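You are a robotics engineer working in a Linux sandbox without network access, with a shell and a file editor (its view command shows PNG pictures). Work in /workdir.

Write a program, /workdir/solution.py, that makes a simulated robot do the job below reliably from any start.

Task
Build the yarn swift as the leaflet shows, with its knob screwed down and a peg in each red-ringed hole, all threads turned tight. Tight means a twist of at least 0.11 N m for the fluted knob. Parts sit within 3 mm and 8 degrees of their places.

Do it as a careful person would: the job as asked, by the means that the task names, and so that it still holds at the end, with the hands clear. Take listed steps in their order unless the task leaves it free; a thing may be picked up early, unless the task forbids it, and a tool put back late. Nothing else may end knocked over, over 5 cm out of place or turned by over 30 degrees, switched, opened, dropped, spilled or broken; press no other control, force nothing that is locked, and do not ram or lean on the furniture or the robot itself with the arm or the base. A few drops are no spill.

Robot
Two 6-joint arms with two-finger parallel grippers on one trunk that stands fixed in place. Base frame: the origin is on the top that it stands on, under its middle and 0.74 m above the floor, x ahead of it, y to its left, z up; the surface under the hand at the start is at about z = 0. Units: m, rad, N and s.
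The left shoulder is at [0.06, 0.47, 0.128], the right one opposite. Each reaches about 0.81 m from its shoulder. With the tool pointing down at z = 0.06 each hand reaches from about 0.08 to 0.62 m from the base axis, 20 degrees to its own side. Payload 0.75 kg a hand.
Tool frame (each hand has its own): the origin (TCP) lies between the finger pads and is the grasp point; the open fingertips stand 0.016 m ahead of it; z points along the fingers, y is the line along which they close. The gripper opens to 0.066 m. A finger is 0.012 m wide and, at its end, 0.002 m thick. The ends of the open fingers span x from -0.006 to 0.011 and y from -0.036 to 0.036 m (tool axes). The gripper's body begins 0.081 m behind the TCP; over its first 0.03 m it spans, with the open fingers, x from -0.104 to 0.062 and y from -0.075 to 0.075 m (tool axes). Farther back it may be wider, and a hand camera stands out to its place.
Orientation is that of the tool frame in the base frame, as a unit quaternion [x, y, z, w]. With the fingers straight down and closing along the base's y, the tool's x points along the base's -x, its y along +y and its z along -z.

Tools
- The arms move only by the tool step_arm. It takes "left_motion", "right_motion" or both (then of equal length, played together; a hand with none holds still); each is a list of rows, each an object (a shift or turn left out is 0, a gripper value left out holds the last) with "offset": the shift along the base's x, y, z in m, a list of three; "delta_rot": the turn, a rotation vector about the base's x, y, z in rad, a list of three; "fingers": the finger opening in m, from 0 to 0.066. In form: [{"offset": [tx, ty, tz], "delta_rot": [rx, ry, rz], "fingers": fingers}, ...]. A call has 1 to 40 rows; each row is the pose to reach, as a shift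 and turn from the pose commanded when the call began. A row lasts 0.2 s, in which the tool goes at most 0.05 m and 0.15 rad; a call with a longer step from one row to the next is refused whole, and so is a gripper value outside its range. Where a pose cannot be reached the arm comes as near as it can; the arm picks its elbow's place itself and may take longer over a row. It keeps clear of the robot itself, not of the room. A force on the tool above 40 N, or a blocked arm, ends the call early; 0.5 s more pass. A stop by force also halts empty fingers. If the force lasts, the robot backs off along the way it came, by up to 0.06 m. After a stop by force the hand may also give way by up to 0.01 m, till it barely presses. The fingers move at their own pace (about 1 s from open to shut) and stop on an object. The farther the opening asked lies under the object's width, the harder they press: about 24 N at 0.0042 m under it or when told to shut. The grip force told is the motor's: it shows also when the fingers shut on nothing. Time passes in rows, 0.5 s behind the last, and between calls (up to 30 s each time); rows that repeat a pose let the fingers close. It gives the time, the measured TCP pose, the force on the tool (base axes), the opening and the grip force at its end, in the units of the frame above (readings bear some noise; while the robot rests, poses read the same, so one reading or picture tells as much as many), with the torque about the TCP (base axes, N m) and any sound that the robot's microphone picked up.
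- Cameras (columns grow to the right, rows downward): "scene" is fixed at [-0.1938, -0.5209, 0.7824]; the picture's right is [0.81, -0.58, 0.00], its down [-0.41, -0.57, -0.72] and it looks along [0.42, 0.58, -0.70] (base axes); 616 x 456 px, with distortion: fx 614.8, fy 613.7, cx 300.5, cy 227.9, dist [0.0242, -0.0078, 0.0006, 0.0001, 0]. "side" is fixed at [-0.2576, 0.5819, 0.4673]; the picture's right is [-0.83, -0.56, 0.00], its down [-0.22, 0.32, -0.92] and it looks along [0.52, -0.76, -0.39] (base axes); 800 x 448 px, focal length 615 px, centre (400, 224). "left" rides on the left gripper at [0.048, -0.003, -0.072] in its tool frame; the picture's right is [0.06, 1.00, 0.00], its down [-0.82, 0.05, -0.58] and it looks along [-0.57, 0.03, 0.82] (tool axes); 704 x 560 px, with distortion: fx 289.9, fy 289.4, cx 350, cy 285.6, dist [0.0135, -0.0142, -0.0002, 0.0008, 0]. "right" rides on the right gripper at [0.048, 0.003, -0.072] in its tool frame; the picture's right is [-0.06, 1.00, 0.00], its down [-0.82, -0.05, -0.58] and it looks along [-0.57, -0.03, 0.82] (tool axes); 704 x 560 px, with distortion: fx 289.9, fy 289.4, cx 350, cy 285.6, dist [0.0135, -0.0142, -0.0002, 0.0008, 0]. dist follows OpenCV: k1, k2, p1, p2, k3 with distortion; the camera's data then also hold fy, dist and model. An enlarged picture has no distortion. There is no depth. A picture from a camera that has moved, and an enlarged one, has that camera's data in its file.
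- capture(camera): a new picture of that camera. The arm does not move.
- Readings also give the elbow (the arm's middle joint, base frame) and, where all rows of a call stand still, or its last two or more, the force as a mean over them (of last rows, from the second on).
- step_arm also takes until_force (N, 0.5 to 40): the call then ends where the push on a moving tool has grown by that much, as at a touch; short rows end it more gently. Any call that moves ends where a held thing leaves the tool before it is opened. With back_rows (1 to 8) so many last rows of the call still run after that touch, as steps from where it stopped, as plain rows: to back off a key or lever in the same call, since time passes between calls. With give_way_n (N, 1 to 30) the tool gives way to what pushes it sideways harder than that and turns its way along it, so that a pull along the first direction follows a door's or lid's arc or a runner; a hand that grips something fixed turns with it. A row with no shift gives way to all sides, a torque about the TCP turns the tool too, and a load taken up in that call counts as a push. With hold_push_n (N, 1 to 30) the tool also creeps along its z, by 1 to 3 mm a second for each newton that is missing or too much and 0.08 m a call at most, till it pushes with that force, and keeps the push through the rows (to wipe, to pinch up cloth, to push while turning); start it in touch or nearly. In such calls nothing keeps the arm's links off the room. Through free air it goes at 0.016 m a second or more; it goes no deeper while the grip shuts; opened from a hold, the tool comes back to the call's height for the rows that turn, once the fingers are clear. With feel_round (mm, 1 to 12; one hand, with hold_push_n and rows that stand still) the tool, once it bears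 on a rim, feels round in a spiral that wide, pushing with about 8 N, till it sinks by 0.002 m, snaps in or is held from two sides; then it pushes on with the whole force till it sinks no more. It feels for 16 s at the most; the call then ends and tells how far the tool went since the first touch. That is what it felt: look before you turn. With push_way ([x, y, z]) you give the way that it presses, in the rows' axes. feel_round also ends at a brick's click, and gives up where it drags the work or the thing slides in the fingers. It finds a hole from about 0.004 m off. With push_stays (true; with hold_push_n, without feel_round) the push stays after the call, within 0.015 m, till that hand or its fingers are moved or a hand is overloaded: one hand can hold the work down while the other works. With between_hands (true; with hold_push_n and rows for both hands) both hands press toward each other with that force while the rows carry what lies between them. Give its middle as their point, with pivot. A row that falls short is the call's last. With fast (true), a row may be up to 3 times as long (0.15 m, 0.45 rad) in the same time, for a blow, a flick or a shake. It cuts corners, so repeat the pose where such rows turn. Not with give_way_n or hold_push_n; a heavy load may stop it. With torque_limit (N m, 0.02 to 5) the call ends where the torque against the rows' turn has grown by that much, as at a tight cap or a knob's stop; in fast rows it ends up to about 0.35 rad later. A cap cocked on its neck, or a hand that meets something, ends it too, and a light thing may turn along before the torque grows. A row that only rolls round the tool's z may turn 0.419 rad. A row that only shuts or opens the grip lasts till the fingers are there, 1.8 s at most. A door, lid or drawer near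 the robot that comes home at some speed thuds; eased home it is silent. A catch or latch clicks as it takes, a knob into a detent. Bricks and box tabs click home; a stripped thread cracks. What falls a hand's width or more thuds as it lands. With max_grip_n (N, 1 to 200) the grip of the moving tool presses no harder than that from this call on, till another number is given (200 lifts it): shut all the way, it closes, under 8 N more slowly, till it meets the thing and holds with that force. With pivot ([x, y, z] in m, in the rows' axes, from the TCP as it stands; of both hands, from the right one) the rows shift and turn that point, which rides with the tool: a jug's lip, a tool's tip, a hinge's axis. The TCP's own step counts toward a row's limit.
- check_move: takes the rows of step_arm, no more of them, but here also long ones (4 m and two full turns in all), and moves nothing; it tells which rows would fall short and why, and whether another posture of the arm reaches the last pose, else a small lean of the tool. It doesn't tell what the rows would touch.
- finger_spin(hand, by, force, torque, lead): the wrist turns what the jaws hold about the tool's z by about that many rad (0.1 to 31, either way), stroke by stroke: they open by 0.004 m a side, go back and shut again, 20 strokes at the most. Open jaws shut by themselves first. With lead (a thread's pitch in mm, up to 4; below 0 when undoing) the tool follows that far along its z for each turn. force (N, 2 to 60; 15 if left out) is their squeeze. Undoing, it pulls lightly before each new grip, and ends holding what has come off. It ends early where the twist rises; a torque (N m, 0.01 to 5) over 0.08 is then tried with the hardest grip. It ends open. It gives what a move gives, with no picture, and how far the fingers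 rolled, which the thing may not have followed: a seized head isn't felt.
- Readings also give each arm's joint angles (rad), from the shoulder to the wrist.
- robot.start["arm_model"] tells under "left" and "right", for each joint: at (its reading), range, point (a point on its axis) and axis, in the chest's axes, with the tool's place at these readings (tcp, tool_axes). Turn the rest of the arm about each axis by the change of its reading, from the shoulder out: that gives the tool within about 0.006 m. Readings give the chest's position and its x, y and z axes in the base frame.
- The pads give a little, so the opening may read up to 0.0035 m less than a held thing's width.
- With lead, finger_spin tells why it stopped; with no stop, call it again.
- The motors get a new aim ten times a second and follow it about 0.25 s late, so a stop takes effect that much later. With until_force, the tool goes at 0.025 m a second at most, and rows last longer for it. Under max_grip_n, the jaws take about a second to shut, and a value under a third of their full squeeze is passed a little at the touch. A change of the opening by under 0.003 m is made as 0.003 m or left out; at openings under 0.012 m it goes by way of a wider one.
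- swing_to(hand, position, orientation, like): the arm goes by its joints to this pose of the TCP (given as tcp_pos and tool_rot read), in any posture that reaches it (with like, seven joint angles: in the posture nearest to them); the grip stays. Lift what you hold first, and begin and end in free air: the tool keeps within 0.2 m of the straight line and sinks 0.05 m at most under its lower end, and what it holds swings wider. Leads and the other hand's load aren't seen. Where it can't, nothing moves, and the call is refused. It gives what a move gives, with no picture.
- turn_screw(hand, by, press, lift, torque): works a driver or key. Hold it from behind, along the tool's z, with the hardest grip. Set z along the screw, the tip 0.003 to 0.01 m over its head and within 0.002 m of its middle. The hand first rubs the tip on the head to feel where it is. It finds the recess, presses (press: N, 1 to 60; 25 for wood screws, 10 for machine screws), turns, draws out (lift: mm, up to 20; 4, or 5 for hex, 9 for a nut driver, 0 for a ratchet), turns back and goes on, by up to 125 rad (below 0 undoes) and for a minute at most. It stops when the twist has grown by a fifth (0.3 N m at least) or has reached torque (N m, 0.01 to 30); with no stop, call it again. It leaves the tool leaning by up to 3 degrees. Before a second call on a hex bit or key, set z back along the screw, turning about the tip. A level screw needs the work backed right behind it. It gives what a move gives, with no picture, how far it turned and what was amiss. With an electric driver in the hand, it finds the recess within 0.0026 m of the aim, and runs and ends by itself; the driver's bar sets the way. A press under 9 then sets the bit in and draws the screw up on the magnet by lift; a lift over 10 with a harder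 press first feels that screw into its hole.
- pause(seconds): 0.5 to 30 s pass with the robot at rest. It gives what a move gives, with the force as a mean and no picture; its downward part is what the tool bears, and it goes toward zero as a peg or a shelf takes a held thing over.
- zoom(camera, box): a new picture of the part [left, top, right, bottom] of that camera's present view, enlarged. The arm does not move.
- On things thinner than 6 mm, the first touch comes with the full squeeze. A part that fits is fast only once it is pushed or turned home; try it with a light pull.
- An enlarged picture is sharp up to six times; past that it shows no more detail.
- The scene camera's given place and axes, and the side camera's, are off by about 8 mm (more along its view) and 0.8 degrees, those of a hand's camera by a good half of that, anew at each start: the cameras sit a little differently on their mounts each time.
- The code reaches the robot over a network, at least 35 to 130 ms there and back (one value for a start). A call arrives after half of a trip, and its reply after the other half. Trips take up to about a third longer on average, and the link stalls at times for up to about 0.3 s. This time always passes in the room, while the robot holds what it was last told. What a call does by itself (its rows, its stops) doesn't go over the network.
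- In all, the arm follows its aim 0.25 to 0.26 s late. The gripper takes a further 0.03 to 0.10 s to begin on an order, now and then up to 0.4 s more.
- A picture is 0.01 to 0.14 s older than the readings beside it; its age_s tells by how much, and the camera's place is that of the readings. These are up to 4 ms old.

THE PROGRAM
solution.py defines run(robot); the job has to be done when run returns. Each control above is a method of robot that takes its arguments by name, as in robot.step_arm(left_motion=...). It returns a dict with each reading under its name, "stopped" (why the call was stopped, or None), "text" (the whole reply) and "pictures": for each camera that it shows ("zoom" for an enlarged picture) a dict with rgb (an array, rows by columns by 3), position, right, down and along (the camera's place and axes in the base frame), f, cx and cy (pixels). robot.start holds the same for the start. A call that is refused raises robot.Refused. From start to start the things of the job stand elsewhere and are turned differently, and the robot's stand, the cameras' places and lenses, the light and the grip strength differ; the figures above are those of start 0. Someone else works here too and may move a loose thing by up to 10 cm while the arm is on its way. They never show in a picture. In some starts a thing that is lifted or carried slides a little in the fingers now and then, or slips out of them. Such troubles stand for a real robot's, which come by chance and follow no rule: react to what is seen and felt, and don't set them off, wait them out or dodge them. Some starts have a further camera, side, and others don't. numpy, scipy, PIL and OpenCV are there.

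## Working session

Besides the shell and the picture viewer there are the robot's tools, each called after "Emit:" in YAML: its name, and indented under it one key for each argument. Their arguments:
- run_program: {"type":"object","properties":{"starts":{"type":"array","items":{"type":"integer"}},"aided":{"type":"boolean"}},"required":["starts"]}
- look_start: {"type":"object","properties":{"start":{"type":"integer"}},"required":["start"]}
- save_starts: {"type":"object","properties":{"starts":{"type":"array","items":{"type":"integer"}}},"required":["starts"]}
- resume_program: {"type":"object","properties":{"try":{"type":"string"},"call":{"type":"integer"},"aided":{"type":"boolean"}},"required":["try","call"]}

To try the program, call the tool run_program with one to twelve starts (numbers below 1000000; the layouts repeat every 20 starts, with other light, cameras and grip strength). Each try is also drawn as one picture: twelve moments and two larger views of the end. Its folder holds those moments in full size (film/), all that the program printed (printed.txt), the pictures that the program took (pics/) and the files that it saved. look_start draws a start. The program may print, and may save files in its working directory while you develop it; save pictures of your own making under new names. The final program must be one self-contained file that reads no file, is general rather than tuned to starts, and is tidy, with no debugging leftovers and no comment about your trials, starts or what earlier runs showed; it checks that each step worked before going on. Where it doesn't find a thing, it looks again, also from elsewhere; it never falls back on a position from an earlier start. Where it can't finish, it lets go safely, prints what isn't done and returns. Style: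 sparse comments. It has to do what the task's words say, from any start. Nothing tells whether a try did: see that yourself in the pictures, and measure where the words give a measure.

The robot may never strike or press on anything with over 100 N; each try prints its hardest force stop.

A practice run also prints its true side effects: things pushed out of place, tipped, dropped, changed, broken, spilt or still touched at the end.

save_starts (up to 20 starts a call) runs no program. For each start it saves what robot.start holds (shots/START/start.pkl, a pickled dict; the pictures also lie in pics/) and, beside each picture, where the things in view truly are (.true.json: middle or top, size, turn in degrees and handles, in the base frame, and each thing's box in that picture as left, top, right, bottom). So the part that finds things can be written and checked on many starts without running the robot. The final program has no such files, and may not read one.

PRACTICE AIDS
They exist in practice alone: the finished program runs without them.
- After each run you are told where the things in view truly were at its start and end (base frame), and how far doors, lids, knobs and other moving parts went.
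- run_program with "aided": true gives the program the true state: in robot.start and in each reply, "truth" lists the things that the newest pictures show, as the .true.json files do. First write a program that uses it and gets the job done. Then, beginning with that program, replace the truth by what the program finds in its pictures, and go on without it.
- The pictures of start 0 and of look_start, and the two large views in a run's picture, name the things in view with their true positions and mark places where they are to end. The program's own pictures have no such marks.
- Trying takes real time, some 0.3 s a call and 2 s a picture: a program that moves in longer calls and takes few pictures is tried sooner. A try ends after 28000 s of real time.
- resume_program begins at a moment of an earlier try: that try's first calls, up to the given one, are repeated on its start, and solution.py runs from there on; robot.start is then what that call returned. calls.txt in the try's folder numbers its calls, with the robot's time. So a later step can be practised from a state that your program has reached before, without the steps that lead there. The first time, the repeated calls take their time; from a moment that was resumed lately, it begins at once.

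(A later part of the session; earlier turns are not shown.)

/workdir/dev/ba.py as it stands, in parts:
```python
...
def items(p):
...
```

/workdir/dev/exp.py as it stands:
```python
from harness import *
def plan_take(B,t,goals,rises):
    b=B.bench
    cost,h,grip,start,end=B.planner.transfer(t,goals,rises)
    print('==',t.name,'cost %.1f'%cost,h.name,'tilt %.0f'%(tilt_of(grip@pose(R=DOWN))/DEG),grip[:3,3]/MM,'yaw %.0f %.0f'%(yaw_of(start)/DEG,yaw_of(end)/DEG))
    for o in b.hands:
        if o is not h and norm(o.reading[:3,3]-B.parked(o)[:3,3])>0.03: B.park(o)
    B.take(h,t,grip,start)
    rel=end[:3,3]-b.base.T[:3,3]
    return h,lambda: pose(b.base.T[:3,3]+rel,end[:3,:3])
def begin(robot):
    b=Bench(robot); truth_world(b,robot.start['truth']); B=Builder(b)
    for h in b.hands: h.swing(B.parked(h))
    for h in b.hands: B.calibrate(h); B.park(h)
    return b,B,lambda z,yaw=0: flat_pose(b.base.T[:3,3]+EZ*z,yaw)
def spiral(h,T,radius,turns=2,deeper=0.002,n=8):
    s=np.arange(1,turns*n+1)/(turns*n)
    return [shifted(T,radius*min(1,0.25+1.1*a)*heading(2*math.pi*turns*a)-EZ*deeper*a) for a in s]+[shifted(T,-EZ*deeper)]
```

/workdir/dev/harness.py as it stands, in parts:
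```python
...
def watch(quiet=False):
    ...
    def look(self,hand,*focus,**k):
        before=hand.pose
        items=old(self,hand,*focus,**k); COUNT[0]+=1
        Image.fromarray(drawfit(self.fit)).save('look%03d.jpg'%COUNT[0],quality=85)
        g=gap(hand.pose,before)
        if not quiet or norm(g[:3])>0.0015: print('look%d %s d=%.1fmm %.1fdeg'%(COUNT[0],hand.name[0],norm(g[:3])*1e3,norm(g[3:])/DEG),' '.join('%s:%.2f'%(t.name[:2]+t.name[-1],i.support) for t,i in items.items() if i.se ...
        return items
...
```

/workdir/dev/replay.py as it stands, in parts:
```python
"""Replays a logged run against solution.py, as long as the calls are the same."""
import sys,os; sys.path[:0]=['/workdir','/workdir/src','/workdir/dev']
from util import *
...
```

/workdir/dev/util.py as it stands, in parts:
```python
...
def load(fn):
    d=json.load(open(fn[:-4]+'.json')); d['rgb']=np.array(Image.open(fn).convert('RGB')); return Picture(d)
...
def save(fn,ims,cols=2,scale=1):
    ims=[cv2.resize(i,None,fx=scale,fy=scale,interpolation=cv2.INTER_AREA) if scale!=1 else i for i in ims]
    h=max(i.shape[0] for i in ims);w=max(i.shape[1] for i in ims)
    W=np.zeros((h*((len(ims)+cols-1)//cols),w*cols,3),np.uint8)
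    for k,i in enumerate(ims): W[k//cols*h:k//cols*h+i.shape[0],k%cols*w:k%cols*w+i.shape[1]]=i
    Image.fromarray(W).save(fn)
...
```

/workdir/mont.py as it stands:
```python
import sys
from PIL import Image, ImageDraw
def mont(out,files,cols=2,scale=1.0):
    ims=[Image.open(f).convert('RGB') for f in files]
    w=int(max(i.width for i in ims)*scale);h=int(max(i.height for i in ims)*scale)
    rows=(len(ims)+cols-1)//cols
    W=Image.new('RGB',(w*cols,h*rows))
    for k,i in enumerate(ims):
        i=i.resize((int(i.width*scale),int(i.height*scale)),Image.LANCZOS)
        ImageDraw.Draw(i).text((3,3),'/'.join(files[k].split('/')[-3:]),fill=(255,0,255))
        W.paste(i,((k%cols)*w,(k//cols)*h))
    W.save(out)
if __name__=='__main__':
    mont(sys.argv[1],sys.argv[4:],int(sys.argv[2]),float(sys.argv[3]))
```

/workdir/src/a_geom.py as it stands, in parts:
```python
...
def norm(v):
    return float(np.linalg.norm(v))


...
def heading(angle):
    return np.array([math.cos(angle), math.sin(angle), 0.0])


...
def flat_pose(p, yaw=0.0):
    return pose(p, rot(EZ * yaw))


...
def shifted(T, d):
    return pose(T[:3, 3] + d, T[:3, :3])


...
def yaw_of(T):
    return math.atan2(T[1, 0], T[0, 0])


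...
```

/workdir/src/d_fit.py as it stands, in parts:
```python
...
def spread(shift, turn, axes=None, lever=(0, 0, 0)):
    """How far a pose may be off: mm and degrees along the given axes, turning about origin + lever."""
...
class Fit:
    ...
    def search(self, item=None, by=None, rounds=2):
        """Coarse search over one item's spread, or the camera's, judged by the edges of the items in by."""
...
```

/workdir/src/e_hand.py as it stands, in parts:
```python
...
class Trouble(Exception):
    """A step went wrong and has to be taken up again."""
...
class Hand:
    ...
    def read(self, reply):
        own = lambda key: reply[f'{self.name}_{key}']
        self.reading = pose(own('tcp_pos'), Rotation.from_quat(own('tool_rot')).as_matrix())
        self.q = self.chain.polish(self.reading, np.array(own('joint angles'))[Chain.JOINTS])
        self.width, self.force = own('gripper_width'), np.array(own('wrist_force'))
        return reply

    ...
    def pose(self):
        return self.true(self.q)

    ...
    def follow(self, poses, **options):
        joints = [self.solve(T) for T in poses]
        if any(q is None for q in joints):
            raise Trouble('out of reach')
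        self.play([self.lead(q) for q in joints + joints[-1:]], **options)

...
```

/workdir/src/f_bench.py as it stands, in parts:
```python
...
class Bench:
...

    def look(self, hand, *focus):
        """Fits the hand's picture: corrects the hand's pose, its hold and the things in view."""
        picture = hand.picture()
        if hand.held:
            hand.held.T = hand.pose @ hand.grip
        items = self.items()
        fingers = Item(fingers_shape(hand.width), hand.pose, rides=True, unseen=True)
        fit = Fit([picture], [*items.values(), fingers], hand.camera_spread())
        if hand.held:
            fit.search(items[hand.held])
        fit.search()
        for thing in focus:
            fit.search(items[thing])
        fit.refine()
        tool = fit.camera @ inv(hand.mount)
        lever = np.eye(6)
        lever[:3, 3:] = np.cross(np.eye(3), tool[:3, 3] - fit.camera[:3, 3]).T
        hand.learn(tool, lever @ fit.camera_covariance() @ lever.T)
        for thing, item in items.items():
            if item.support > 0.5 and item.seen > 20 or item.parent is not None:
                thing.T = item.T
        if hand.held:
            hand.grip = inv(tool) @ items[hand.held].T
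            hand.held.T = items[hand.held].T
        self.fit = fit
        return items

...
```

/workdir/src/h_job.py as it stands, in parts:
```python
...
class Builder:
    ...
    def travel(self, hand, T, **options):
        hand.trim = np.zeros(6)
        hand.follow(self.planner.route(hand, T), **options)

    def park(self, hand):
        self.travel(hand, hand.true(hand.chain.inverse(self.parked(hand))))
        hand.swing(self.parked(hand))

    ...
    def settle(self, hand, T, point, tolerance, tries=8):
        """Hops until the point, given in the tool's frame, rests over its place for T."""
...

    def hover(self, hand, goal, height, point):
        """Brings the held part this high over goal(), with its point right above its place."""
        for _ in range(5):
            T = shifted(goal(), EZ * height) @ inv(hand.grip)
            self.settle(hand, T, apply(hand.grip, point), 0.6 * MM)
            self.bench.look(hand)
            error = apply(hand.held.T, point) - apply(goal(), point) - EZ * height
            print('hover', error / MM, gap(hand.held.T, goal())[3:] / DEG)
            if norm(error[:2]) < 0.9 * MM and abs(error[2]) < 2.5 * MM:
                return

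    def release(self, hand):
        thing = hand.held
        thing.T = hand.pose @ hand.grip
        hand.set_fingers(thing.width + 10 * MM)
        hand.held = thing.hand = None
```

```bash
cd /workdir/src; python - <<'E'
s=open('h_job.py').read()
i=s.index('    def hover'); j=s.index('    def release')
s=s[:i]+'''    def miss(self, hand, goal):
        return hand.held.T[:3, 3] - goal[:3, 3]

    def hover(self, hand, goal):
        """Brings the held part to rest at goal(), judged by the camera."""
        for _ in range(3):
            T = goal() @ inv(hand.grip)
            hand.go(T, 8 * MM) if norm(gap(T, hand.aimed)) > 12 * MM else None
            self.settle(hand, T, hand.grip[:3, 3], 0.55 * MM)
            self.bench.look(hand)
            miss = self.miss(hand, goal())
            if norm(miss[:2]) < 0.8 * MM and abs(miss[2]) < 2.5 * MM:
                return

    def sink(self, hand, goal, height):
        """Lowers the held part to this height over its place; tells how high it is then."""
        hand.go(shifted(hand.aimed, -EZ * (self.miss(hand, goal())[2] - height)), 3.5 * MM)
        self.bench.look(hand)
        print('  sink', self.miss(hand, goal()) / MM, gap(hand.held.T, goal())[3:] / DEG, hand.force)
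        return self.miss(hand, goal())[2]

    def enter(self, hand, goal, mouth):
        """Sets the part on its mate, which it meets at the height mouth over its place, till it goes in."""
        for attempt in range(16):
            aside = heading(2.4 * attempt) * min(0.3 * MM * max(attempt - 1, 0), 1.4 * MM)
            self.hover(hand, lambda: shifted(goal(), aside + EZ * (mouth + 3 * MM)))
            height = self.sink(hand, goal, mouth - 3 * MM)
            if mouth - 1.8 * MM < height < mouth - 0.6 * MM:
                height = self.sink(hand, goal, height - 2 * MM)
            if height < mouth - 1.8 * MM:
                return
            hand.go(shifted(hand.aimed, EZ * 7 * MM))
        raise Trouble('it does not go in')

'''+s[j:]
open('h_job.py','w').write(s)
E
cd ..; cat >> dev/exp.py <<'E'
class P(pickle.Pickler):
    def persistent_id(s,o):
        if isinstance(o,Log): return 'robot'
        if isinstance(o,Shape):
            for n,v in vars(J).items():
                if v is o: return n
def checkpoint(B,name):
    B.bench.fit=None
    with open(name+'.ck','wb') as f: P(f).dump(B)
    print('checkpoint',name,'after call',len(B.robot.L)-1)
def restore(robot,fn):
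    class U(pickle.Unpickler):
        def persistent_load(s,n): return robot if n=='robot' else getattr(J,n)
    B=U(open(fn,'rb')).load(); b=B.bench
    return b,B,lambda z,yaw=0: flat_pose(b.base.T[:3,3]+EZ*z,yaw)
def put(B,t,goals,rises,mouth,stops=(0.001,)):
    b=B.bench; h,goal=plan_take(B,t,goals,rises)
    B.travel(h,shifted(goal(),EZ*(mouth+0.012))@inv(h.grip)); b.look(h)
    B.enter(h,goal,mouth)
    for z in stops: B.sink(h,goal,z)
    B.release(h); t.fitted=True
    h.go(shifted(h.aimed,EZ*0.05)); b.look(h); print('rests',gap(t.T,goal())[:3]/MM,gap(t.T,goal())[3:]/DEG)
    return h
E
cat > solution.py <<'E'
import sys; sys.path[:0]=['/workdir/src','/workdir/dev']
from exp import *
def run(robot):
    robot=Log(robot); watch(quiet=True)
    try: go(robot)
    finally: robot.save()
def go(robot):
    b,B,seat=begin(robot)
    put(B,b.washer,[(seat(HUB_TOP),0)],(0.05,0.055),0.036)
    put(B,b.brown,[(seat(0.042,a*DEG),0) for a in (45,135)],(0.05,0.045),0.028)
    put(B,b.pale,[(seat(0.042,yaw_of(b.brown.T)+90*DEG),0)],(0.05,0.045),0.020,(0.012,0.001))
    for h in b.hands: B.park(h)
    checkpoint(B,'bars')
E
```

```text
(no output)
```

Emit:
run_program:
  starts: [0]
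  aided: true

```text
start 0: the program ran to its end; ended at 187 s after 104 calls; force stops 0; side effects: none; picture: runs/016_start0/film.png
truly, at the start (base frame, m): swift base middle [0.25, 0.0, 0.044], turned -90.0 degrees; thick bearing washer middle [0.247, 0.104, 0.013], turned 97.0 degrees; brown swift arm middle [0.135, 0.0, 0.017], turned -90.0 degrees; pale swift arm middle [0.36, -0.042, 0.017], turned 93.0 degrees; skein peg middle [0.295, -0.23, 0.063], turned -90.0 degrees; skein peg middle [0.295, 0.23, 0.063], turned -90.0 degrees; skein peg middle [0.205, -0.23, 0.063], turned -90.0 degrees; skein peg middle [0.205, 0.23, 0.063], turned -90.0 degrees; fluted knob middle [0.285, -0.157, 0.02], turned 104.0 degrees; green felt board middle [0.26, 0.0, 0.013], turned -90.0 degrees; swift leaflet middle [0.53, 0.0, 0.133], turned -90.0 degrees
truly, at the end (base frame, m): swift base middle [0.25, 0.0, 0.044], turned -90.0 degrees; thick bearing washer middle [0.25, -0.001, 0.047], turned 87.0 degrees; brown swift arm middle [0.25, 0.0, 0.059], turned -68.0 degrees; pale swift arm middle [0.259, -0.001, 0.075], turned 49.0 degrees; skein peg middle [0.295, -0.23, 0.063], turned -90.0 degrees; skein peg middle [0.295, 0.23, 0.063], turned -90.0 degrees; skein peg middle [0.205, -0.23, 0.063], turned -90.0 degrees; skein peg middle [0.205, 0.23, 0.063], turned -90.0 degrees; fluted knob middle [0.285, -0.157, 0.02], turned 104.0 degrees
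truly, parts that move: door lever turns from 0 (shut) to 40 (open) degrees: -0 at the start, -0 to -0 on the way, -0 at the end
look1 l d=4.3mm 2.9deg bod:0.97 bae:0.91 war:0.97 brr:0.91 par:0.96 knb:0.67 pe1:1.00 pe2:0.86 pe4:0.84
look2 l d=1.7mm 0.2deg bod:0.99 bae:0.92 war:0.90 brr:0.93 par:0.98 pe2:0.81
look3 r d=3.4mm 2.3deg bod:0.92 bae:0.81 brr:0.86 par:0.94 knb:0.75 pe2:0.82 pe3:0.69 pe4:0.81
look4 r d=2.2mm 0.4deg bod:0.96 bae:0.89 war:0.93 brr:0.94 par:0.97 knb:0.74 pe1:0.84 pe4:0.77
== washer cost 3.9 left tilt 0 [ 3.  0. 17.] yaw -83 -90
took washer width 29.0 err [ 0.   0.2 -0.1]
  sink [-0.7 -0.5 32.1] [ 0.  -0.1 -0.1] [ 0.7 -0.6  0.3]
  sink [-0.4 -0.8  2.1] [ 0.2 -0.3 -0.1] [ 0.8 -0.5  0.3]
rests [-0.4 -0.5  1. ] [-0.  -0.3 -0.1]
== brown bar cost 1.5 left tilt 0 [-24.   0.  19.] yaw -90 -45
took brown bar width 25.2 err [ 0.4  0.5 -0.7]
  sink [ 0.3 -0.6 25.2] [-0.2 -0.   0. ] [ 0.8  0.  -0.2]
  sink [ 0.7 -1.4 17.4] [-4.2 -4.7 -1.2] [-1.2  5.2 10.8]
rests [ 0.6 -1.5 17.1] [-4.4 -4.9 -1.1]
== pale bar cost 5.5 left tilt 10 [-37.1   0.   20.1] yaw -87 -136
took pale bar width 25.2 err [-0.6 -0.7 -1.1]
  sink [ 0.7 -1.2 18.6] [-0.3 -0.4 -0.1] [0.6 0.3 0.1]
  sink [ 0.1 -1.7 16.1] [-0.3 -0.5 -0.3] [ 0.5 -0.3  1.3]
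  sink [ 0.  -1.8 15.5] [-0.9  0.2 -0.5] [0.2 1.1 7.7]
  sink [ 2.5 -2.8  6.2] [-1.5 -0.3  1.8] [-0.1  2.5 11.2]
look32 l d=1.7mm 0.5deg bod:0.89 bae:0.68 brr:0.10 par:0.31
rests [ 3.  -3.2  5.8] [-1.2  0.7  2.2]
checkpoint bars after call 104
```

```bash
cd /workdir; cat > solution.py <<'E'
import sys; sys.path[:0]=['/workdir/src','/workdir/dev']
from exp import *
def run(robot):
    robot=Log(robot); watch(quiet=True)
    try: go(robot)
    finally: robot.save()
def go(robot):
    b,B,seat=begin(robot); t=b.brown; rng=np.random.default_rng(1)
    h,goal=plan_take(B,t,[(seat(0.042,a*DEG),0) for a in (45,135)],(0.05,0.045))
    B.travel(h,shifted(goal(),EZ*0.04)@inv(h.grip)); b.look(h); B.enter(h,goal,0.028)
    st=lambda: '%s %s F%4.1f'%(gap(t.T,goal())[:3]/MM,gap(t.T,goal())[3:5]/DEG,h.force[2])
    for k in range(18):
        T=shifted(goal(),EZ*0.021)@inv(h.grip); h.go(shifted(T,EZ*0.003)); h.go(T); b.look(h); s='%d %s'%(k%3,gap(t.T,goal())[:3]/MM)
        if k%3==0: h.go(shifted(T,-EZ*0.007),0.003)
        else:
            u=heading(rng.uniform(0,7)); v=np.cross(EZ,u); n=24
            P=[shifted(T,-EZ*min(0.007,0.002+0.006*i/n)+(0.0015*u*math.sin(i*2*math.pi/8) if k%3==1 else 0.0013*(u*math.sin(i*2*math.pi/6)+v*math.sin(i*2*math.pi/8)))) for i in range(1,n+1)]
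            h.follow(P)
        b.look(h); print(s,'|',st(),b.base.T[:2,3]/MM)
E
```

```text
(no output)
```

Emit:
run_program:
  starts: [0,2]
  aided: true

```text
start 0: the program ran to its end; ended at 203 s after 121 calls; force stops 0; side effects: sw low is still touched; picture: runs/017_start0/film.png
truly, at the start (base frame, m): swift base middle [0.25, 0.0, 0.044], turned -90.0 degrees; thick bearing washer middle [0.247, 0.104, 0.013], turned 97.0 degrees; brown swift arm middle [0.135, 0.0, 0.017], turned -90.0 degrees; pale swift arm middle [0.36, -0.042, 0.017], turned 93.0 degrees; skein peg middle [0.295, -0.23, 0.063], turned -90.0 degrees; skein peg middle [0.295, 0.23, 0.063], turned -90.0 degrees; skein peg middle [0.205, -0.23, 0.063], turned -90.0 degrees; skein peg middle [0.205, 0.23, 0.063], turned -90.0 degrees; fluted knob middle [0.285, -0.157, 0.02], turned 104.0 degrees; green felt board middle [0.26, 0.0, 0.013], turned -90.0 degrees; swift leaflet middle [0.53, 0.0, 0.133], turned -90.0 degrees
truly, at the end (base frame, m): swift base middle [0.25, 0.001, 0.044], turned -90.0 degrees; thick bearing washer middle [0.247, 0.105, 0.013], turned 97.0 degrees; brown swift arm middle [0.25, 0.002, 0.076], turned -135.0 degrees; pale swift arm middle [0.36, -0.041, 0.017], turned 93.0 degrees; skein peg middle [0.295, -0.229, 0.063], turned -90.0 degrees; skein peg middle [0.295, 0.231, 0.063], turned -90.0 degrees; skein peg middle [0.205, -0.229, 0.063], turned -90.0 degrees; skein peg middle [0.205, 0.231, 0.063], turned -90.0 degrees; fluted knob middle [0.285, -0.156, 0.02], turned 104.0 degrees; green felt board middle [0.26, 0.001, 0.013], turned -90.0 degrees; swift leaflet middle [0.53, 0.0, 0.133], turned -90.0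 degrees
truly, parts that move: door lever turns from 0 (shut) to 40 (open) degrees: -0 at the start, -0 to -0 on the way, -0 at the end
look1 l d=4.4mm 3.0deg bod:0.98 bae:0.92 war:0.97 brr:0.90 par:0.97 knb:0.70 pe1:1.00 pe2:0.86 pe4:0.87
look2 l d=1.6mm 0.3deg bod:0.99 bae:0.94 war:0.90 brr:0.93 par:0.98 pe2:0.78
look3 r d=3.5mm 2.3deg bod:0.89 bae:0.84 brr:0.84 par:0.96 knb:0.75 pe2:0.80 pe3:0.78 pe4:0.78
look4 r d=2.3mm 0.4deg bod:0.98 bae:0.89 war:0.93 brr:0.96 par:0.97 knb:0.75 pe1:0.84 pe4:0.75
== brown bar cost 1.3 right tilt 0 [-24.   0.  19.] yaw 90 45
look5 r d=2.3mm 0.2deg bod:0.94 bae:0.89 brr:0.92 pe1:0.67
took brown bar width 25.2 err [-1.2 -0.1 -0.4]
  sink [-0.2  0.  24.7] [-0.3 -0.  -0. ] [0.9 0.6 0.7]
0 [-0.4 -0.2 19.9] | [ 0.1  0.2 16.8] [-0.3 -0. ] F 6.7 [250.2  -0.3]
1 [-0.4 -0.7 16.8] | [ 0.1  0.3 16.8] [ 0.3 -0.1] F 1.8 [250.2  -0.3]
2 [ 0.   0.  20.1] | [ 0.1  0.2 16.8] [ 0.2 -0.2] F 1.4 [250.3  -0.3]
0 [-0.1 -0.9 17.8] | [ 0.6 -0.7 14. ] [-0.1  0.2] F 0.9 [250.3  -0.2]
1 [ 0.3 -0.2 19.3] | [ 0.4 -0.  16.8] [0.4 0.2] F 0.0 [250.4  -0.2]
2 [ 0.4 -0.1 20.6] | [ 0.2  0.2 16.8] [0.2 0.2] F 1.5 [250.4  -0.1]
0 [-0.   0.1 20.1] | [ 0.5 -0.1 16.7] [0.1 0.1] F 7.9 [250.4   0.1]
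1 [-0.1 -0.2 19.6] | [ 0.2  0.2 16.8] [ 0.1 -0. ] F 1.3 [250.5   0.1]
2 [ 0.1  0.1 19.8] | [ 0.1  0.2 16.8] [0.1 0.3] F 3.1 [250.4   0.2]
0 [ 0.3 -0.2 19.2] | [ 0.6 -0.6 14.5] [-0.2  0.1] F-0.6 [250.4   0.3]
1 [-0.4 -1.2 16.8] | [ 0.1 -0.3 11.7] [-0.2  0.2] F 0.3 [250.4   0.2]
2 [ 0.5 -0.2 16.7] | [ 0.1  0.2 16.8] [0.1 0.1] F 3.5 [250.5   0.4]
0 [ 0.1  0.1 21.2] | [ 0.2  0.2 16.8] [0.2 0.1] F 6.7 [250.5   0.4]
1 [ 0.1  0.1 20.9] | [ 0.2  0.3 16.8] [0.1 0. ] F 1.4 [250.5   0.6]
2 [-0.2 -0.8 17.4] | [ 0.2  0.3 16.8] [0.4 0. ] F 0.0 [250.6   0.6]
0 [-0.1 -0.5 18.6] | [-0.2 -0.1 16.7] [ 0.9 -0.6] F 6.9 [250.6   0.6]
1 [ 0.2  0.2 21.6] | [ 0.2  0.3 16.8] [ 0.3 -0.1] F 4.1 [250.6   0.6]
2 [ 0.2  0.2 21.5] | [ 0.2  0.3 16.8] [0.1 0.1] F-0.3 [250.6   0.7]

start 2: the program ran to its end; ended at 290 s after 176 calls; force stops 0; side effects: sw low is still touched; picture: runs/017_start2/film.png
truly, at the start (base frame, m): swift base middle [0.35, 0.0, 0.044], turned -90.0 degrees; thick bearing washer middle [0.345, 0.183, 0.013], turned -17.0 degrees; brown swift arm middle [0.235, 0.0, 0.017], turned -90.0 degrees; pale swift arm middle [0.475, 0.0, 0.017], turned -90.0 degrees; skein peg middle [0.395, -0.23, 0.063], turned -90.0 degrees; skein peg middle [0.395, 0.23, 0.063], turned -90.0 degrees; skein peg middle [0.305, -0.23, 0.063], turned -90.0 degrees; skein peg middle [0.305, 0.23, 0.063], turned -90.0 degrees; fluted knob middle [0.39, -0.108, 0.02], turned -112.0 degrees; green felt board middle [0.36, 0.0, 0.013], turned -90.0 degrees; swift leaflet middle [0.63, 0.0, 0.133], turned -90.0 degrees
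truly, at the end (base frame, m): swift base middle [0.35, 0.001, 0.044], turned -90.0 degrees; thick bearing washer middle [0.345, 0.184, 0.013], turned -17.0 degrees; brown swift arm middle [0.351, 0.002, 0.076], turned -135.0 degrees; pale swift arm middle [0.475, 0.001, 0.017], turned -90.0 degrees; skein peg middle [0.395, -0.229, 0.063], turned -90.0 degrees; skein peg middle [0.395, 0.231, 0.063], turned -90.0 degrees; skein peg middle [0.305, -0.229, 0.063], turned -90.0 degrees; skein peg middle [0.305, 0.231, 0.063], turned -90.0 degrees; fluted knob middle [0.39, -0.107, 0.02], turned -112.0 degrees; green felt board middle [0.36, 0.001, 0.013], turned -90.0 degrees; swift leaflet middle [0.63, 0.0, 0.133], turned -90.0 degrees
look1 l d=3.9mm 3.2deg bod:0.98 bae:0.91 war:0.93 brr:0.86 par:0.98 knb:0.81 pe1:0.95 pe2:0.86 pe4:0.84
look2 l d=1.5mm 0.3deg bod:0.99 bae:0.89 war:1.00 brr:0.96 par:0.98 pe2:0.88
look3 r d=7.0mm 2.8deg bod:0.99 bae:0.86 brr:0.86 par:0.96 knb:0.78 pe3:0.78 pe4:0.83
== brown bar cost 1.6 right tilt 0 [-24.   0.  19.] yaw 90 45
took brown bar width 25.4 err [-0.6 -1.  -1.5]
  sink [ 0.5  0.4 27.4] [ 0.2 -0.1  0.1] [-0.6 -1.3  3.6]
  sink [ 0.2  0.3 26.9] [ 0.6 -0.5  0.1] [-1.1 -1.3  9.3]
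  sink [-0.1  0.4 27.7] [ 0.2 -0.1  0.1] [-0.8 -1.9 -1.2]
  sink [ 0.9  0.8 28.9] [ 0.5 -0.2 -0. ] [0.4 0.  1.3]
  sink [ 0.8  0.8 27.6] [ 0.2 -0.   0. ] [-0.4 -0.2  7.5]
  sink [-1.3  0.5 27.7] [ 0.4 -0.1 -0. ] [ 0.3 -0.8  6.1]
  sink [ 0.7 -0.6 25.4] [ 0.2 -0.3 -0. ] [-0.1  0.7  0.5]
0 [ 0.1  0.  23. ] | [-0.1 -0.1 17.1] [ 0.3 -0.1] F 0.7 [350.3  -0.2]
1 [-0.5 -0.7 21.7] | [ 0.1  0.1 16.7] [-0.1  0.1] F 2.3 [350.2  -0.2]
2 [ 0.1  0.  19.8] | [ 0.2  0.1 16.7] [ 0.3 -0.1] F 0.6 [350.3  -0.2]
0 [-0.7 -1.3 19.8] | [ 0.1 -0.1 16.6] [-0.   0.1] F 5.6 [350.3  -0.2]
1 [ 0.1  0.1 19.9] | [ 0.3  0.  16.7] [0.3 0.1] F 3.2 [350.3  -0.2]
2 [ 0.  -0.3 20.9] | [ 0.1  0.1 16.7] [0.8 0.1] F-0.9 [350.3  -0.2]
0 [ 1.4 -1.3 21.9] | [ 1.2 -1.2 16.7] [ 0.2 -0.4] F 6.4 [350.3  -0.2]
1 [ 0.9 -1.3 22.1] | [ 0.3  0.  16.8] [ 0.2 -0.4] F-1.3 [350.3  -0.2]
2 [-0.  -0.1 22.9] | [ 0.1  0.1 16.7] [0.2 0.2] F 3.8 [350.3  -0.1]
0 [ 0.1  0.1 19.2] | [ 0.1  0.2 16.7] [ 0.7 -0.3] F 8.7 [350.3  -0.1]
1 [ 0.1  0.1 21.9] | [-0.1 -0.1 16.6] [ 0.4 -0.1] F 5.3 [350.4  -0.2]
2 [-0.  -0.1 22.4] | [ 0.3 -0.1 16.7] [ 0.2 -0. ] F 2.7 [350.3  -0. ]
0 [-0.7 -1.7 18.5] | [ 0.2 -0.  16.7] [ 0.3 -0. ] F 4.4 [350.4  -0.1]
1 [-0.3 -0.5 18.7] | [ 0.1  0.1 16.7] [ 0.4 -0. ] F 0.7 [350.4  -0.1]
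2 [-0.9 -1.2 17. ] | [ 0.1  0.1 16.7] [0.4 0.2] F-0.7 [350.4  -0. ]
0 [ 0.2 -1.1 20.6] | [-0.1 -1.5 13.1] [-0.2  0.2] F-0.8 [350.4  -0.1]
1 [-0.6 -1.2 14.4] | [-0.2 -0.4 16.7] [0.4 0.3] F 2.2 [350.4  -0. ]
2 [-0.4 -0.9 21.7] | [ 0.4 -0.3 16.7] [-0.1  0. ] F 3.0 [350.4  -0. ]
```

```bash
cd /workdir; ls runs/013_start0/look* | tail -1; ls runs/016_start0/look* | tail -1; python mont.py pics/m.png 3 0.8 runs/013_start0/look0{27,28}.jpg runs/016_start0/look0{19,20,21}.jpg runs/017_start0/look014.jpg
```

```text
runs/013_start0/look028.jpg
runs/016_start0/look032.jpg
```

View /workdir/pics/m.png

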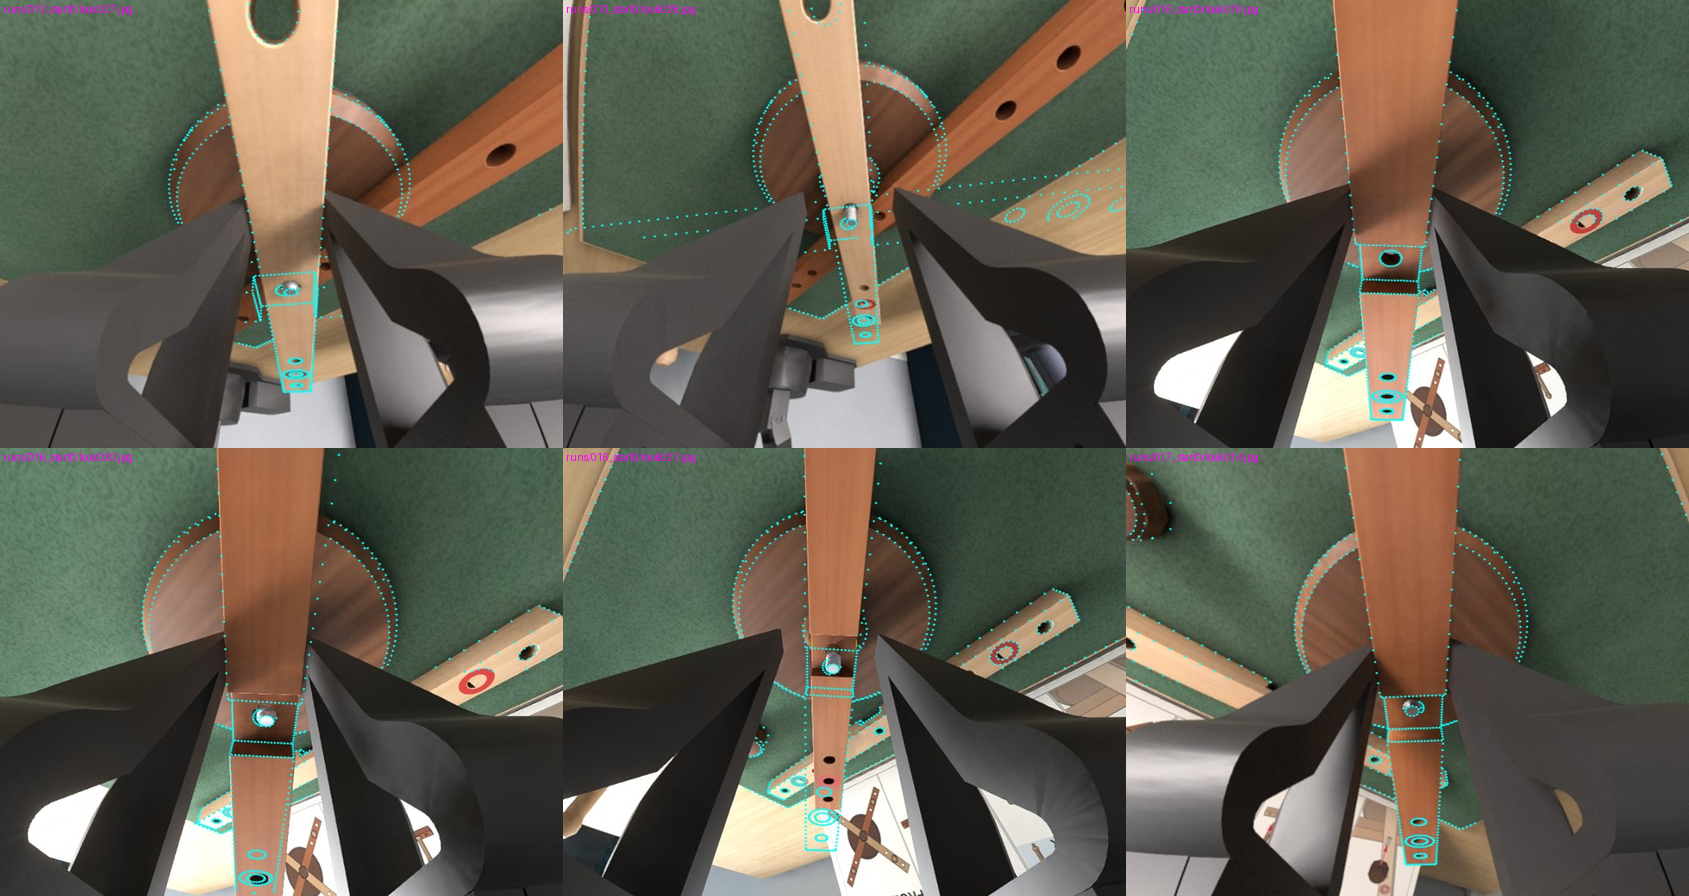

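```bash
cd /workdir/dev; python - <<'E'
import pickle,numpy as np,re
L=pickle.load(open('../runs/017_start2/log.pkl','rb'))
n=0; seen=set()
for i,(k,a,r) in enumerate(L):
    if k=='step_arm' and i>80:
        if i<140: print(i,len(a['right_motion']),np.round((np.array(r['right_tcp_pos'])-[0.33,-0.02,0.07])*1000,1),r['right_wrist_force'],r['right_gripper_width'],end=' | ' if n%2==0 else '\n'); n+=1
    for l in r.get('text','').split('\n'):
        key=l.split(':')[0]
        if key not in seen: seen.add(key); print('NEW',l[:100]) if i>0 and not key.startswith(('left','right')) else None
E
```

```text
NEW taken
82 3 [-2.  11.2 31.3] [-1.5, -2.6, -2.0] 0.0254 | 83 7 [ 0.5  9.7 30.2] [1.5, 1.2, 0.5] 0.0254
85 5 [ 0.2  9.7 22.8] [-0.1, 0.7, 0.5] 0.0254 | 87 3 [-0.9 10.  22.8] [-1.0, -3.3, -1.9] 0.0254
88 3 [-0.7 10.3 20.6] [0.8, -0.5, 0.9] 0.0254 | 90 5 [-0.4 10.3 14.3] [0.4, -0.7, 0.7] 0.0254
92 3 [-0.4 10.3 24.2] [-0.7, -3.2, -2.0] 0.0254 | 93 3 [-1.   9.6 19.1] [0.0, -2.1, -1.5] 0.0254
95 25 [-0.6 10.6 14.3] [0.4, 0.6, 2.3] 0.0254 | 97 3 [-0.5 10.4 18.4] [-0.1, -0.2, -1.7] 0.0254
98 3 [-0.5 10.5 17.6] [1.4, 1.6, -0.9] 0.0254 | 100 25 [-0.3 10.4 14.3] [-1.3, -2.5, 0.6] 0.0254
102 3 [-0.6 10.3 23.8] [-1.5, -2.6, -1.8] 0.0254 | 103 3 [-1.2  9.2 17.3] [-0.7, -0.7, -0.6] 0.0254
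105 6 [-0.2 10.3 14.2] [0.7, 0.0, 5.6] 0.0254 | 107 3 [-0.4 10.4 20.4] [-0.8, -1.9, -2.6] 0.0254
108 3 [-0.2 10.4 17.5] [0.5, 2.0, -0.7] 0.0254 | 110 25 [ 0.  10.3 14.1] [-2.3, -1.9, 3.2] 0.0254
112 3 [-0.1 10.1 22.2] [-1.5, -1.3, -2.6] 0.0254 | 113 3 [-0.2  9.9 18.5] [0.6, 1.3, -0.4] 0.0254
115 25 [-0.3 10.2 14.1] [-2.1, -2.6, -0.9] 0.0254 | 117 3 [ 0.2  9.3 23.1] [-0.2, -1.5, -2.5] 0.0254
118 3 [ 0.7  9.2 19.4] [1.4, 0.9, -0.4] 0.0254 | 120 6 [ 0.8  9.1 13.7] [0.9, -0.9, 6.4] 0.0254
122 3 [ 0.4  9.2 23.7] [-0.4, -1.3, -2.2] 0.0254 | 123 3 [ 0.3  9.3 19.5] [0.7, 1.7, 0.0] 0.0254
125 25 [-0.2 10.3 14.2] [-2.2, -3.8, -1.3] 0.0254 | 127 3 [-0.7 10.4 22.8] [-0.7, -2.8, -2.3] 0.0254
128 3 [-0.4 10.3 20.3] [1.2, 1.9, -0.5] 0.0254 | 130 25 [-0.3 10.8 14.1] [1.5, 1.5, 3.8] 0.0254
132 3 [-0.6 10.5 18.6] [0.2, 0.0, -1.7] 0.0254 | 133 3 [-0.2 10.7 16.6] [1.0, 2.5, -0.9] 0.0254
135 6 [-0.2 10.5 13.5] [0.6, -0.4, 8.7] 0.0254 | 137 3 [-0.2 10.7 21.9] [-3.3, -4.2, -1.6] 0.0254
138 3 [-0.3 11.  19. ] [-0.2, 0.6, -0.3] 0.0254 | 
```

```bash
cd /workdir/src; python - <<'E'
s=open('f_bench.py').read()
s=s.replace("def look(self, hand, *focus):","def look(self, hand, *focus, loose=None):")
s=s.replace("""        items = self.items()
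        fingers""","""        items = self.items()
        if loose is not None:
            items[focus[0]].loose = loose
        fingers""")
s=s.replace("""        fit.search()
        for thing in focus:
            fit.search(items[thing])
""","""        fit.search(by=[item for thing, item in items.items() if not thing.hand and (loose is None or thing not in focus)])
        for thing in focus:
            fit.search(items[thing])
""")
open('f_bench.py','w').write(s)
s=open('../dev/exp.py').read()
s=s.replace("h.go(shifted(h.aimed,EZ*0.05)); b.look(h);","t.T=pose(goal()[:3,3],t.T[:3,:3]); h.go(shifted(h.aimed,EZ*0.05)); b.look(h,t,loose=spread((.3,.3,8),(2,2,4*t.is_bar)));")
open('../dev/exp.py','w').write(s)
E
cd ..; cat > solution.py <<'E'
import sys; sys.path[:0]=['/workdir/src','/workdir/dev']
from exp import *
def run(robot):
    robot=Log(robot); watch(quiet=True)
    try: go(robot)
    finally: robot.save()
def go(robot):
    b,B,seat=begin(robot)
    put(B,b.washer,[(seat(HUB_TOP),0)],(0.05,0.055),0.036)
    put(B,b.brown,[(seat(0.042,a*DEG),0) for a in (45,135)],(0.05,0.045),0.028,(0.015,))
    put(B,b.pale,[(seat(0.042,yaw_of(b.brown.T)+90*DEG),0)],(0.05,0.045),0.020,(0.012,0.007))
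    for h in b.hands: B.park(h)
    checkpoint(B,'bars')
E
```

```text
(no output)
```

Emit:
run_program:
  starts: [0,2]
  aided: true

```text
start 0: the program ran to its end; ended at 163 s after 85 calls; force stops 0; side effects: none; picture: runs/018_start0/film.png
truly, at the start (base frame, m): swift base middle [0.25, 0.0, 0.044], turned -90.0 degrees; thick bearing washer middle [0.247, 0.104, 0.013], turned 97.0 degrees; brown swift arm middle [0.135, 0.0, 0.017], turned -90.0 degrees; pale swift arm middle [0.36, -0.042, 0.017], turned 93.0 degrees; skein peg middle [0.295, -0.23, 0.063], turned -90.0 degrees; skein peg middle [0.295, 0.23, 0.063], turned -90.0 degrees; skein peg middle [0.205, -0.23, 0.063], turned -90.0 degrees; skein peg middle [0.205, 0.23, 0.063], turned -90.0 degrees; fluted knob middle [0.285, -0.157, 0.02], turned 104.0 degrees; green felt board middle [0.26, 0.0, 0.013], turned -90.0 degrees; swift leaflet middle [0.53, 0.0, 0.133], turned -90.0 degrees
truly, at the end (base frame, m): swift base middle [0.25, 0.0, 0.044], turned -90.0 degrees; thick bearing washer middle [0.25, 0.001, 0.047], turned 90.0 degrees; brown swift arm middle [0.25, 0.001, 0.059], turned -29.0 degrees; pale swift arm middle [0.249, 0.001, 0.075], turned 138.0 degrees; skein peg middle [0.295, -0.23, 0.063], turned -90.0 degrees; skein peg middle [0.295, 0.23, 0.063], turned -90.0 degrees; skein peg middle [0.205, -0.23, 0.063], turned -90.0 degrees; skein peg middle [0.205, 0.23, 0.063], turned -90.0 degrees; fluted knob middle [0.285, -0.157, 0.02], turned 104.0 degrees
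truly, parts that move: door lever turns from 0 (shut) to 40 (open) degrees: -0 at the start, -0 to -0 on the way, -0 at the end
look1 l d=4.3mm 2.9deg bod:0.97 bae:0.90 war:0.97 brr:0.90 par:0.97 knb:0.67 pe1:1.00 pe2:0.83 pe4:0.82
look3 r d=3.5mm 2.2deg bod:0.91 bae:0.84 brr:0.83 par:0.94 knb:0.72 pe2:0.80 pe3:0.82 pe4:0.78
look4 r d=2.5mm 0.4deg bod:0.97 bae:0.89 war:0.93 brr:0.94 par:0.96 knb:0.75 pe4:0.73
== washer cost 3.9 left tilt 0 [ 3.  0. 17.] yaw -83 -90
took washer width 29.0 err [-1.7  0.5 -0.4]
look8 l d=1.5mm 0.1deg bod:0.93 bae:0.95 war:0.99 brr:0.94 par:0.99 knb:0.93 pe3:0.82 pe4:0.84
  sink [-0.1  0.4 32.2] [ 0.  -0.2  0. ] [ 0.5 -0.3  1.6]
  sink [-0.5 -0.2  2.3] [ 0.2 -0.3 -0. ] [-0.1 -0.2  1. ]
rests [-0.3 -0.   0.1] [-0.2 -1.4 -0. ]
== brown bar cost 1.5 right tilt 0 [-24.   0.  19.] yaw 90 45
look13 r d=1.8mm 0.2deg bod:0.94 bae:0.96 brr:0.92 pe1:0.67
took brown bar width 25.2 err [-1.  -1.3 -1.8]
  sink [-0.4 -0.4 25.2] [0.2 0.2 0.1] [ 1.1 -0.5  0.9]
  sink [ 0.  -0.1 16.8] [ 0.4 -0.1  0.1] [ 0.  -2.1  6.9]
rests [-0.2 -0.3 17.2] [-2.2  0.3  0. ]
== pale bar cost 1.8 right tilt 10 [-37.1   0.   20.1] yaw 93 135
took pale bar width 25.2 err [-1.5 -1.1 -2.5]
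  sink [ 0.3  0.3 18. ] [-0.  -0.2  0. ] [0.8 0.4 0.8]
  sink [ 0.   0.3 16.2] [0.9 0.5 0.4] [ 1.2 -2.4  7.6]
  sink [ 0.3  0.5 17.3] [4.5 4.  1.5] [-0.5 -4.5 11.6]
rests [-0.  -0.1 15.8] [ 0.7 -0.3  3.4]
checkpoint bars after call 85

start 2: the program ran to its end; ended at 195 s after 107 calls; force stops 0; side effects: none; picture: runs/018_start2/film.png
truly, at the start (base frame, m): swift base middle [0.35, 0.0, 0.044], turned -90.0 degrees; thick bearing washer middle [0.345, 0.183, 0.013], turned -17.0 degrees; brown swift arm middle [0.235, 0.0, 0.017], turned -90.0 degrees; pale swift arm middle [0.475, 0.0, 0.017], turned -90.0 degrees; skein peg middle [0.395, -0.23, 0.063], turned -90.0 degrees; skein peg middle [0.395, 0.23, 0.063], turned -90.0 degrees; skein peg middle [0.305, -0.23, 0.063], turned -90.0 degrees; skein peg middle [0.305, 0.23, 0.063], turned -90.0 degrees; fluted knob middle [0.39, -0.108, 0.02], turned -112.0 degrees; green felt board middle [0.36, 0.0, 0.013], turned -90.0 degrees; swift leaflet middle [0.63, 0.0, 0.133], turned -90.0 degrees
truly, at the end (base frame, m): swift base middle [0.35, 0.0, 0.044], turned -90.0 degrees; thick bearing washer middle [0.351, 0.0, 0.047], turned -127.0 degrees; brown swift arm middle [0.35, 0.0, 0.059], turned -63.0 degrees; pale swift arm middle [0.35, 0.0, 0.075], turned -136.0 degrees; skein peg middle [0.395, -0.23, 0.063], turned -90.0 degrees; skein peg middle [0.395, 0.23, 0.063], turned -90.0 degrees; skein peg middle [0.305, -0.23, 0.063], turned -90.0 degrees; skein peg middle [0.305, 0.23, 0.063], turned -90.0 degrees; fluted knob middle [0.39, -0.108, 0.02], turned -112.0 degrees
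look1 l d=3.9mm 3.2deg bod:0.98 bae:0.90 war:0.93 brr:0.84 par:0.98 knb:0.78 pe1:0.95 pe2:0.83 pe4:0.82
look2 l d=1.8mm 0.3deg bod:0.99 bae:0.92 war:1.00 brr:0.94 par:0.99 pe2:0.90
look3 r d=6.8mm 2.8deg bod:0.99 bae:0.85 brr:0.86 par:0.95 knb:0.80 pe3:0.78 pe4:0.83
== washer cost 5.5 left tilt 10 [ 5.4  0.  17.1] yaw -92 165
took washer width 26.9 err [ 0.2  1.2 -0.2]
look8 l d=3.1mm 0.8deg bod:1.00 bae:0.95 war:0.98 brr:0.97 knb:0.89
  sink [-1.5 -1.6 35.8] [-0.2 -0.   0.1] [0.9 0.4 6.2]
  sink [ 0.5 -1.  34.3] [-0.2  0.  -0.1] [ 0.8 -0.4  0.9]
  sink [ 0.1 -0.  30.7] [-0.2  0.2 -0. ] [ 0.6 -1.5  0.1]
  sink [ 0.3 -0.7  3.5] [0.3 2.9 0. ] [ 0.5 -0.8  0.8]
rests [-0.1 -0.3 -1.2] [1.6 2.5 0.1]
== brown bar cost 1.6 left tilt 0 [-24.   0.  19.] yaw -90 -45
took brown bar width 25.4 err [-0.3  0.1 -1.2]
  sink [ 0.3 -0.4 25.6] [-0.  -0.2  0.1] [-0.3 -1.1 -0.2]
  sink [ 0.6 -0.5 16.7] [ 0.2 -0.1  0.1] [-2.   1.2  7.3]
rests [-0.1 -0.  -0.3] [-0.2  0.2  0. ]
== pale bar cost 3.0 left tilt 20 [-39.4   0.   20.8] yaw -90 -135
took pale bar width 25.4 err [ 1.  -0.  -0.2]
  sink [ 1.1 -0.2 19.7] [ 0.  -0.  -0.1] [-0.6 -1.  -0.3]
  sink [-0.1 -0.  16.3] [0.  0.5 0.3] [-2.2  0.8 -1.5]
  sink [ 0.2 -0.2 16.1] [-0.5  0.3  0.2] [ 1.6 -0.5  2.7]
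  sink [ 0.5 -0.9 16.2] [-1.5  1.9 -0.3] [-0.1  1.6  7.3]
rests [-0.  -0.4 15.8] [ 0.4  0.9 -0.4]
checkpoint bars after call 107
```

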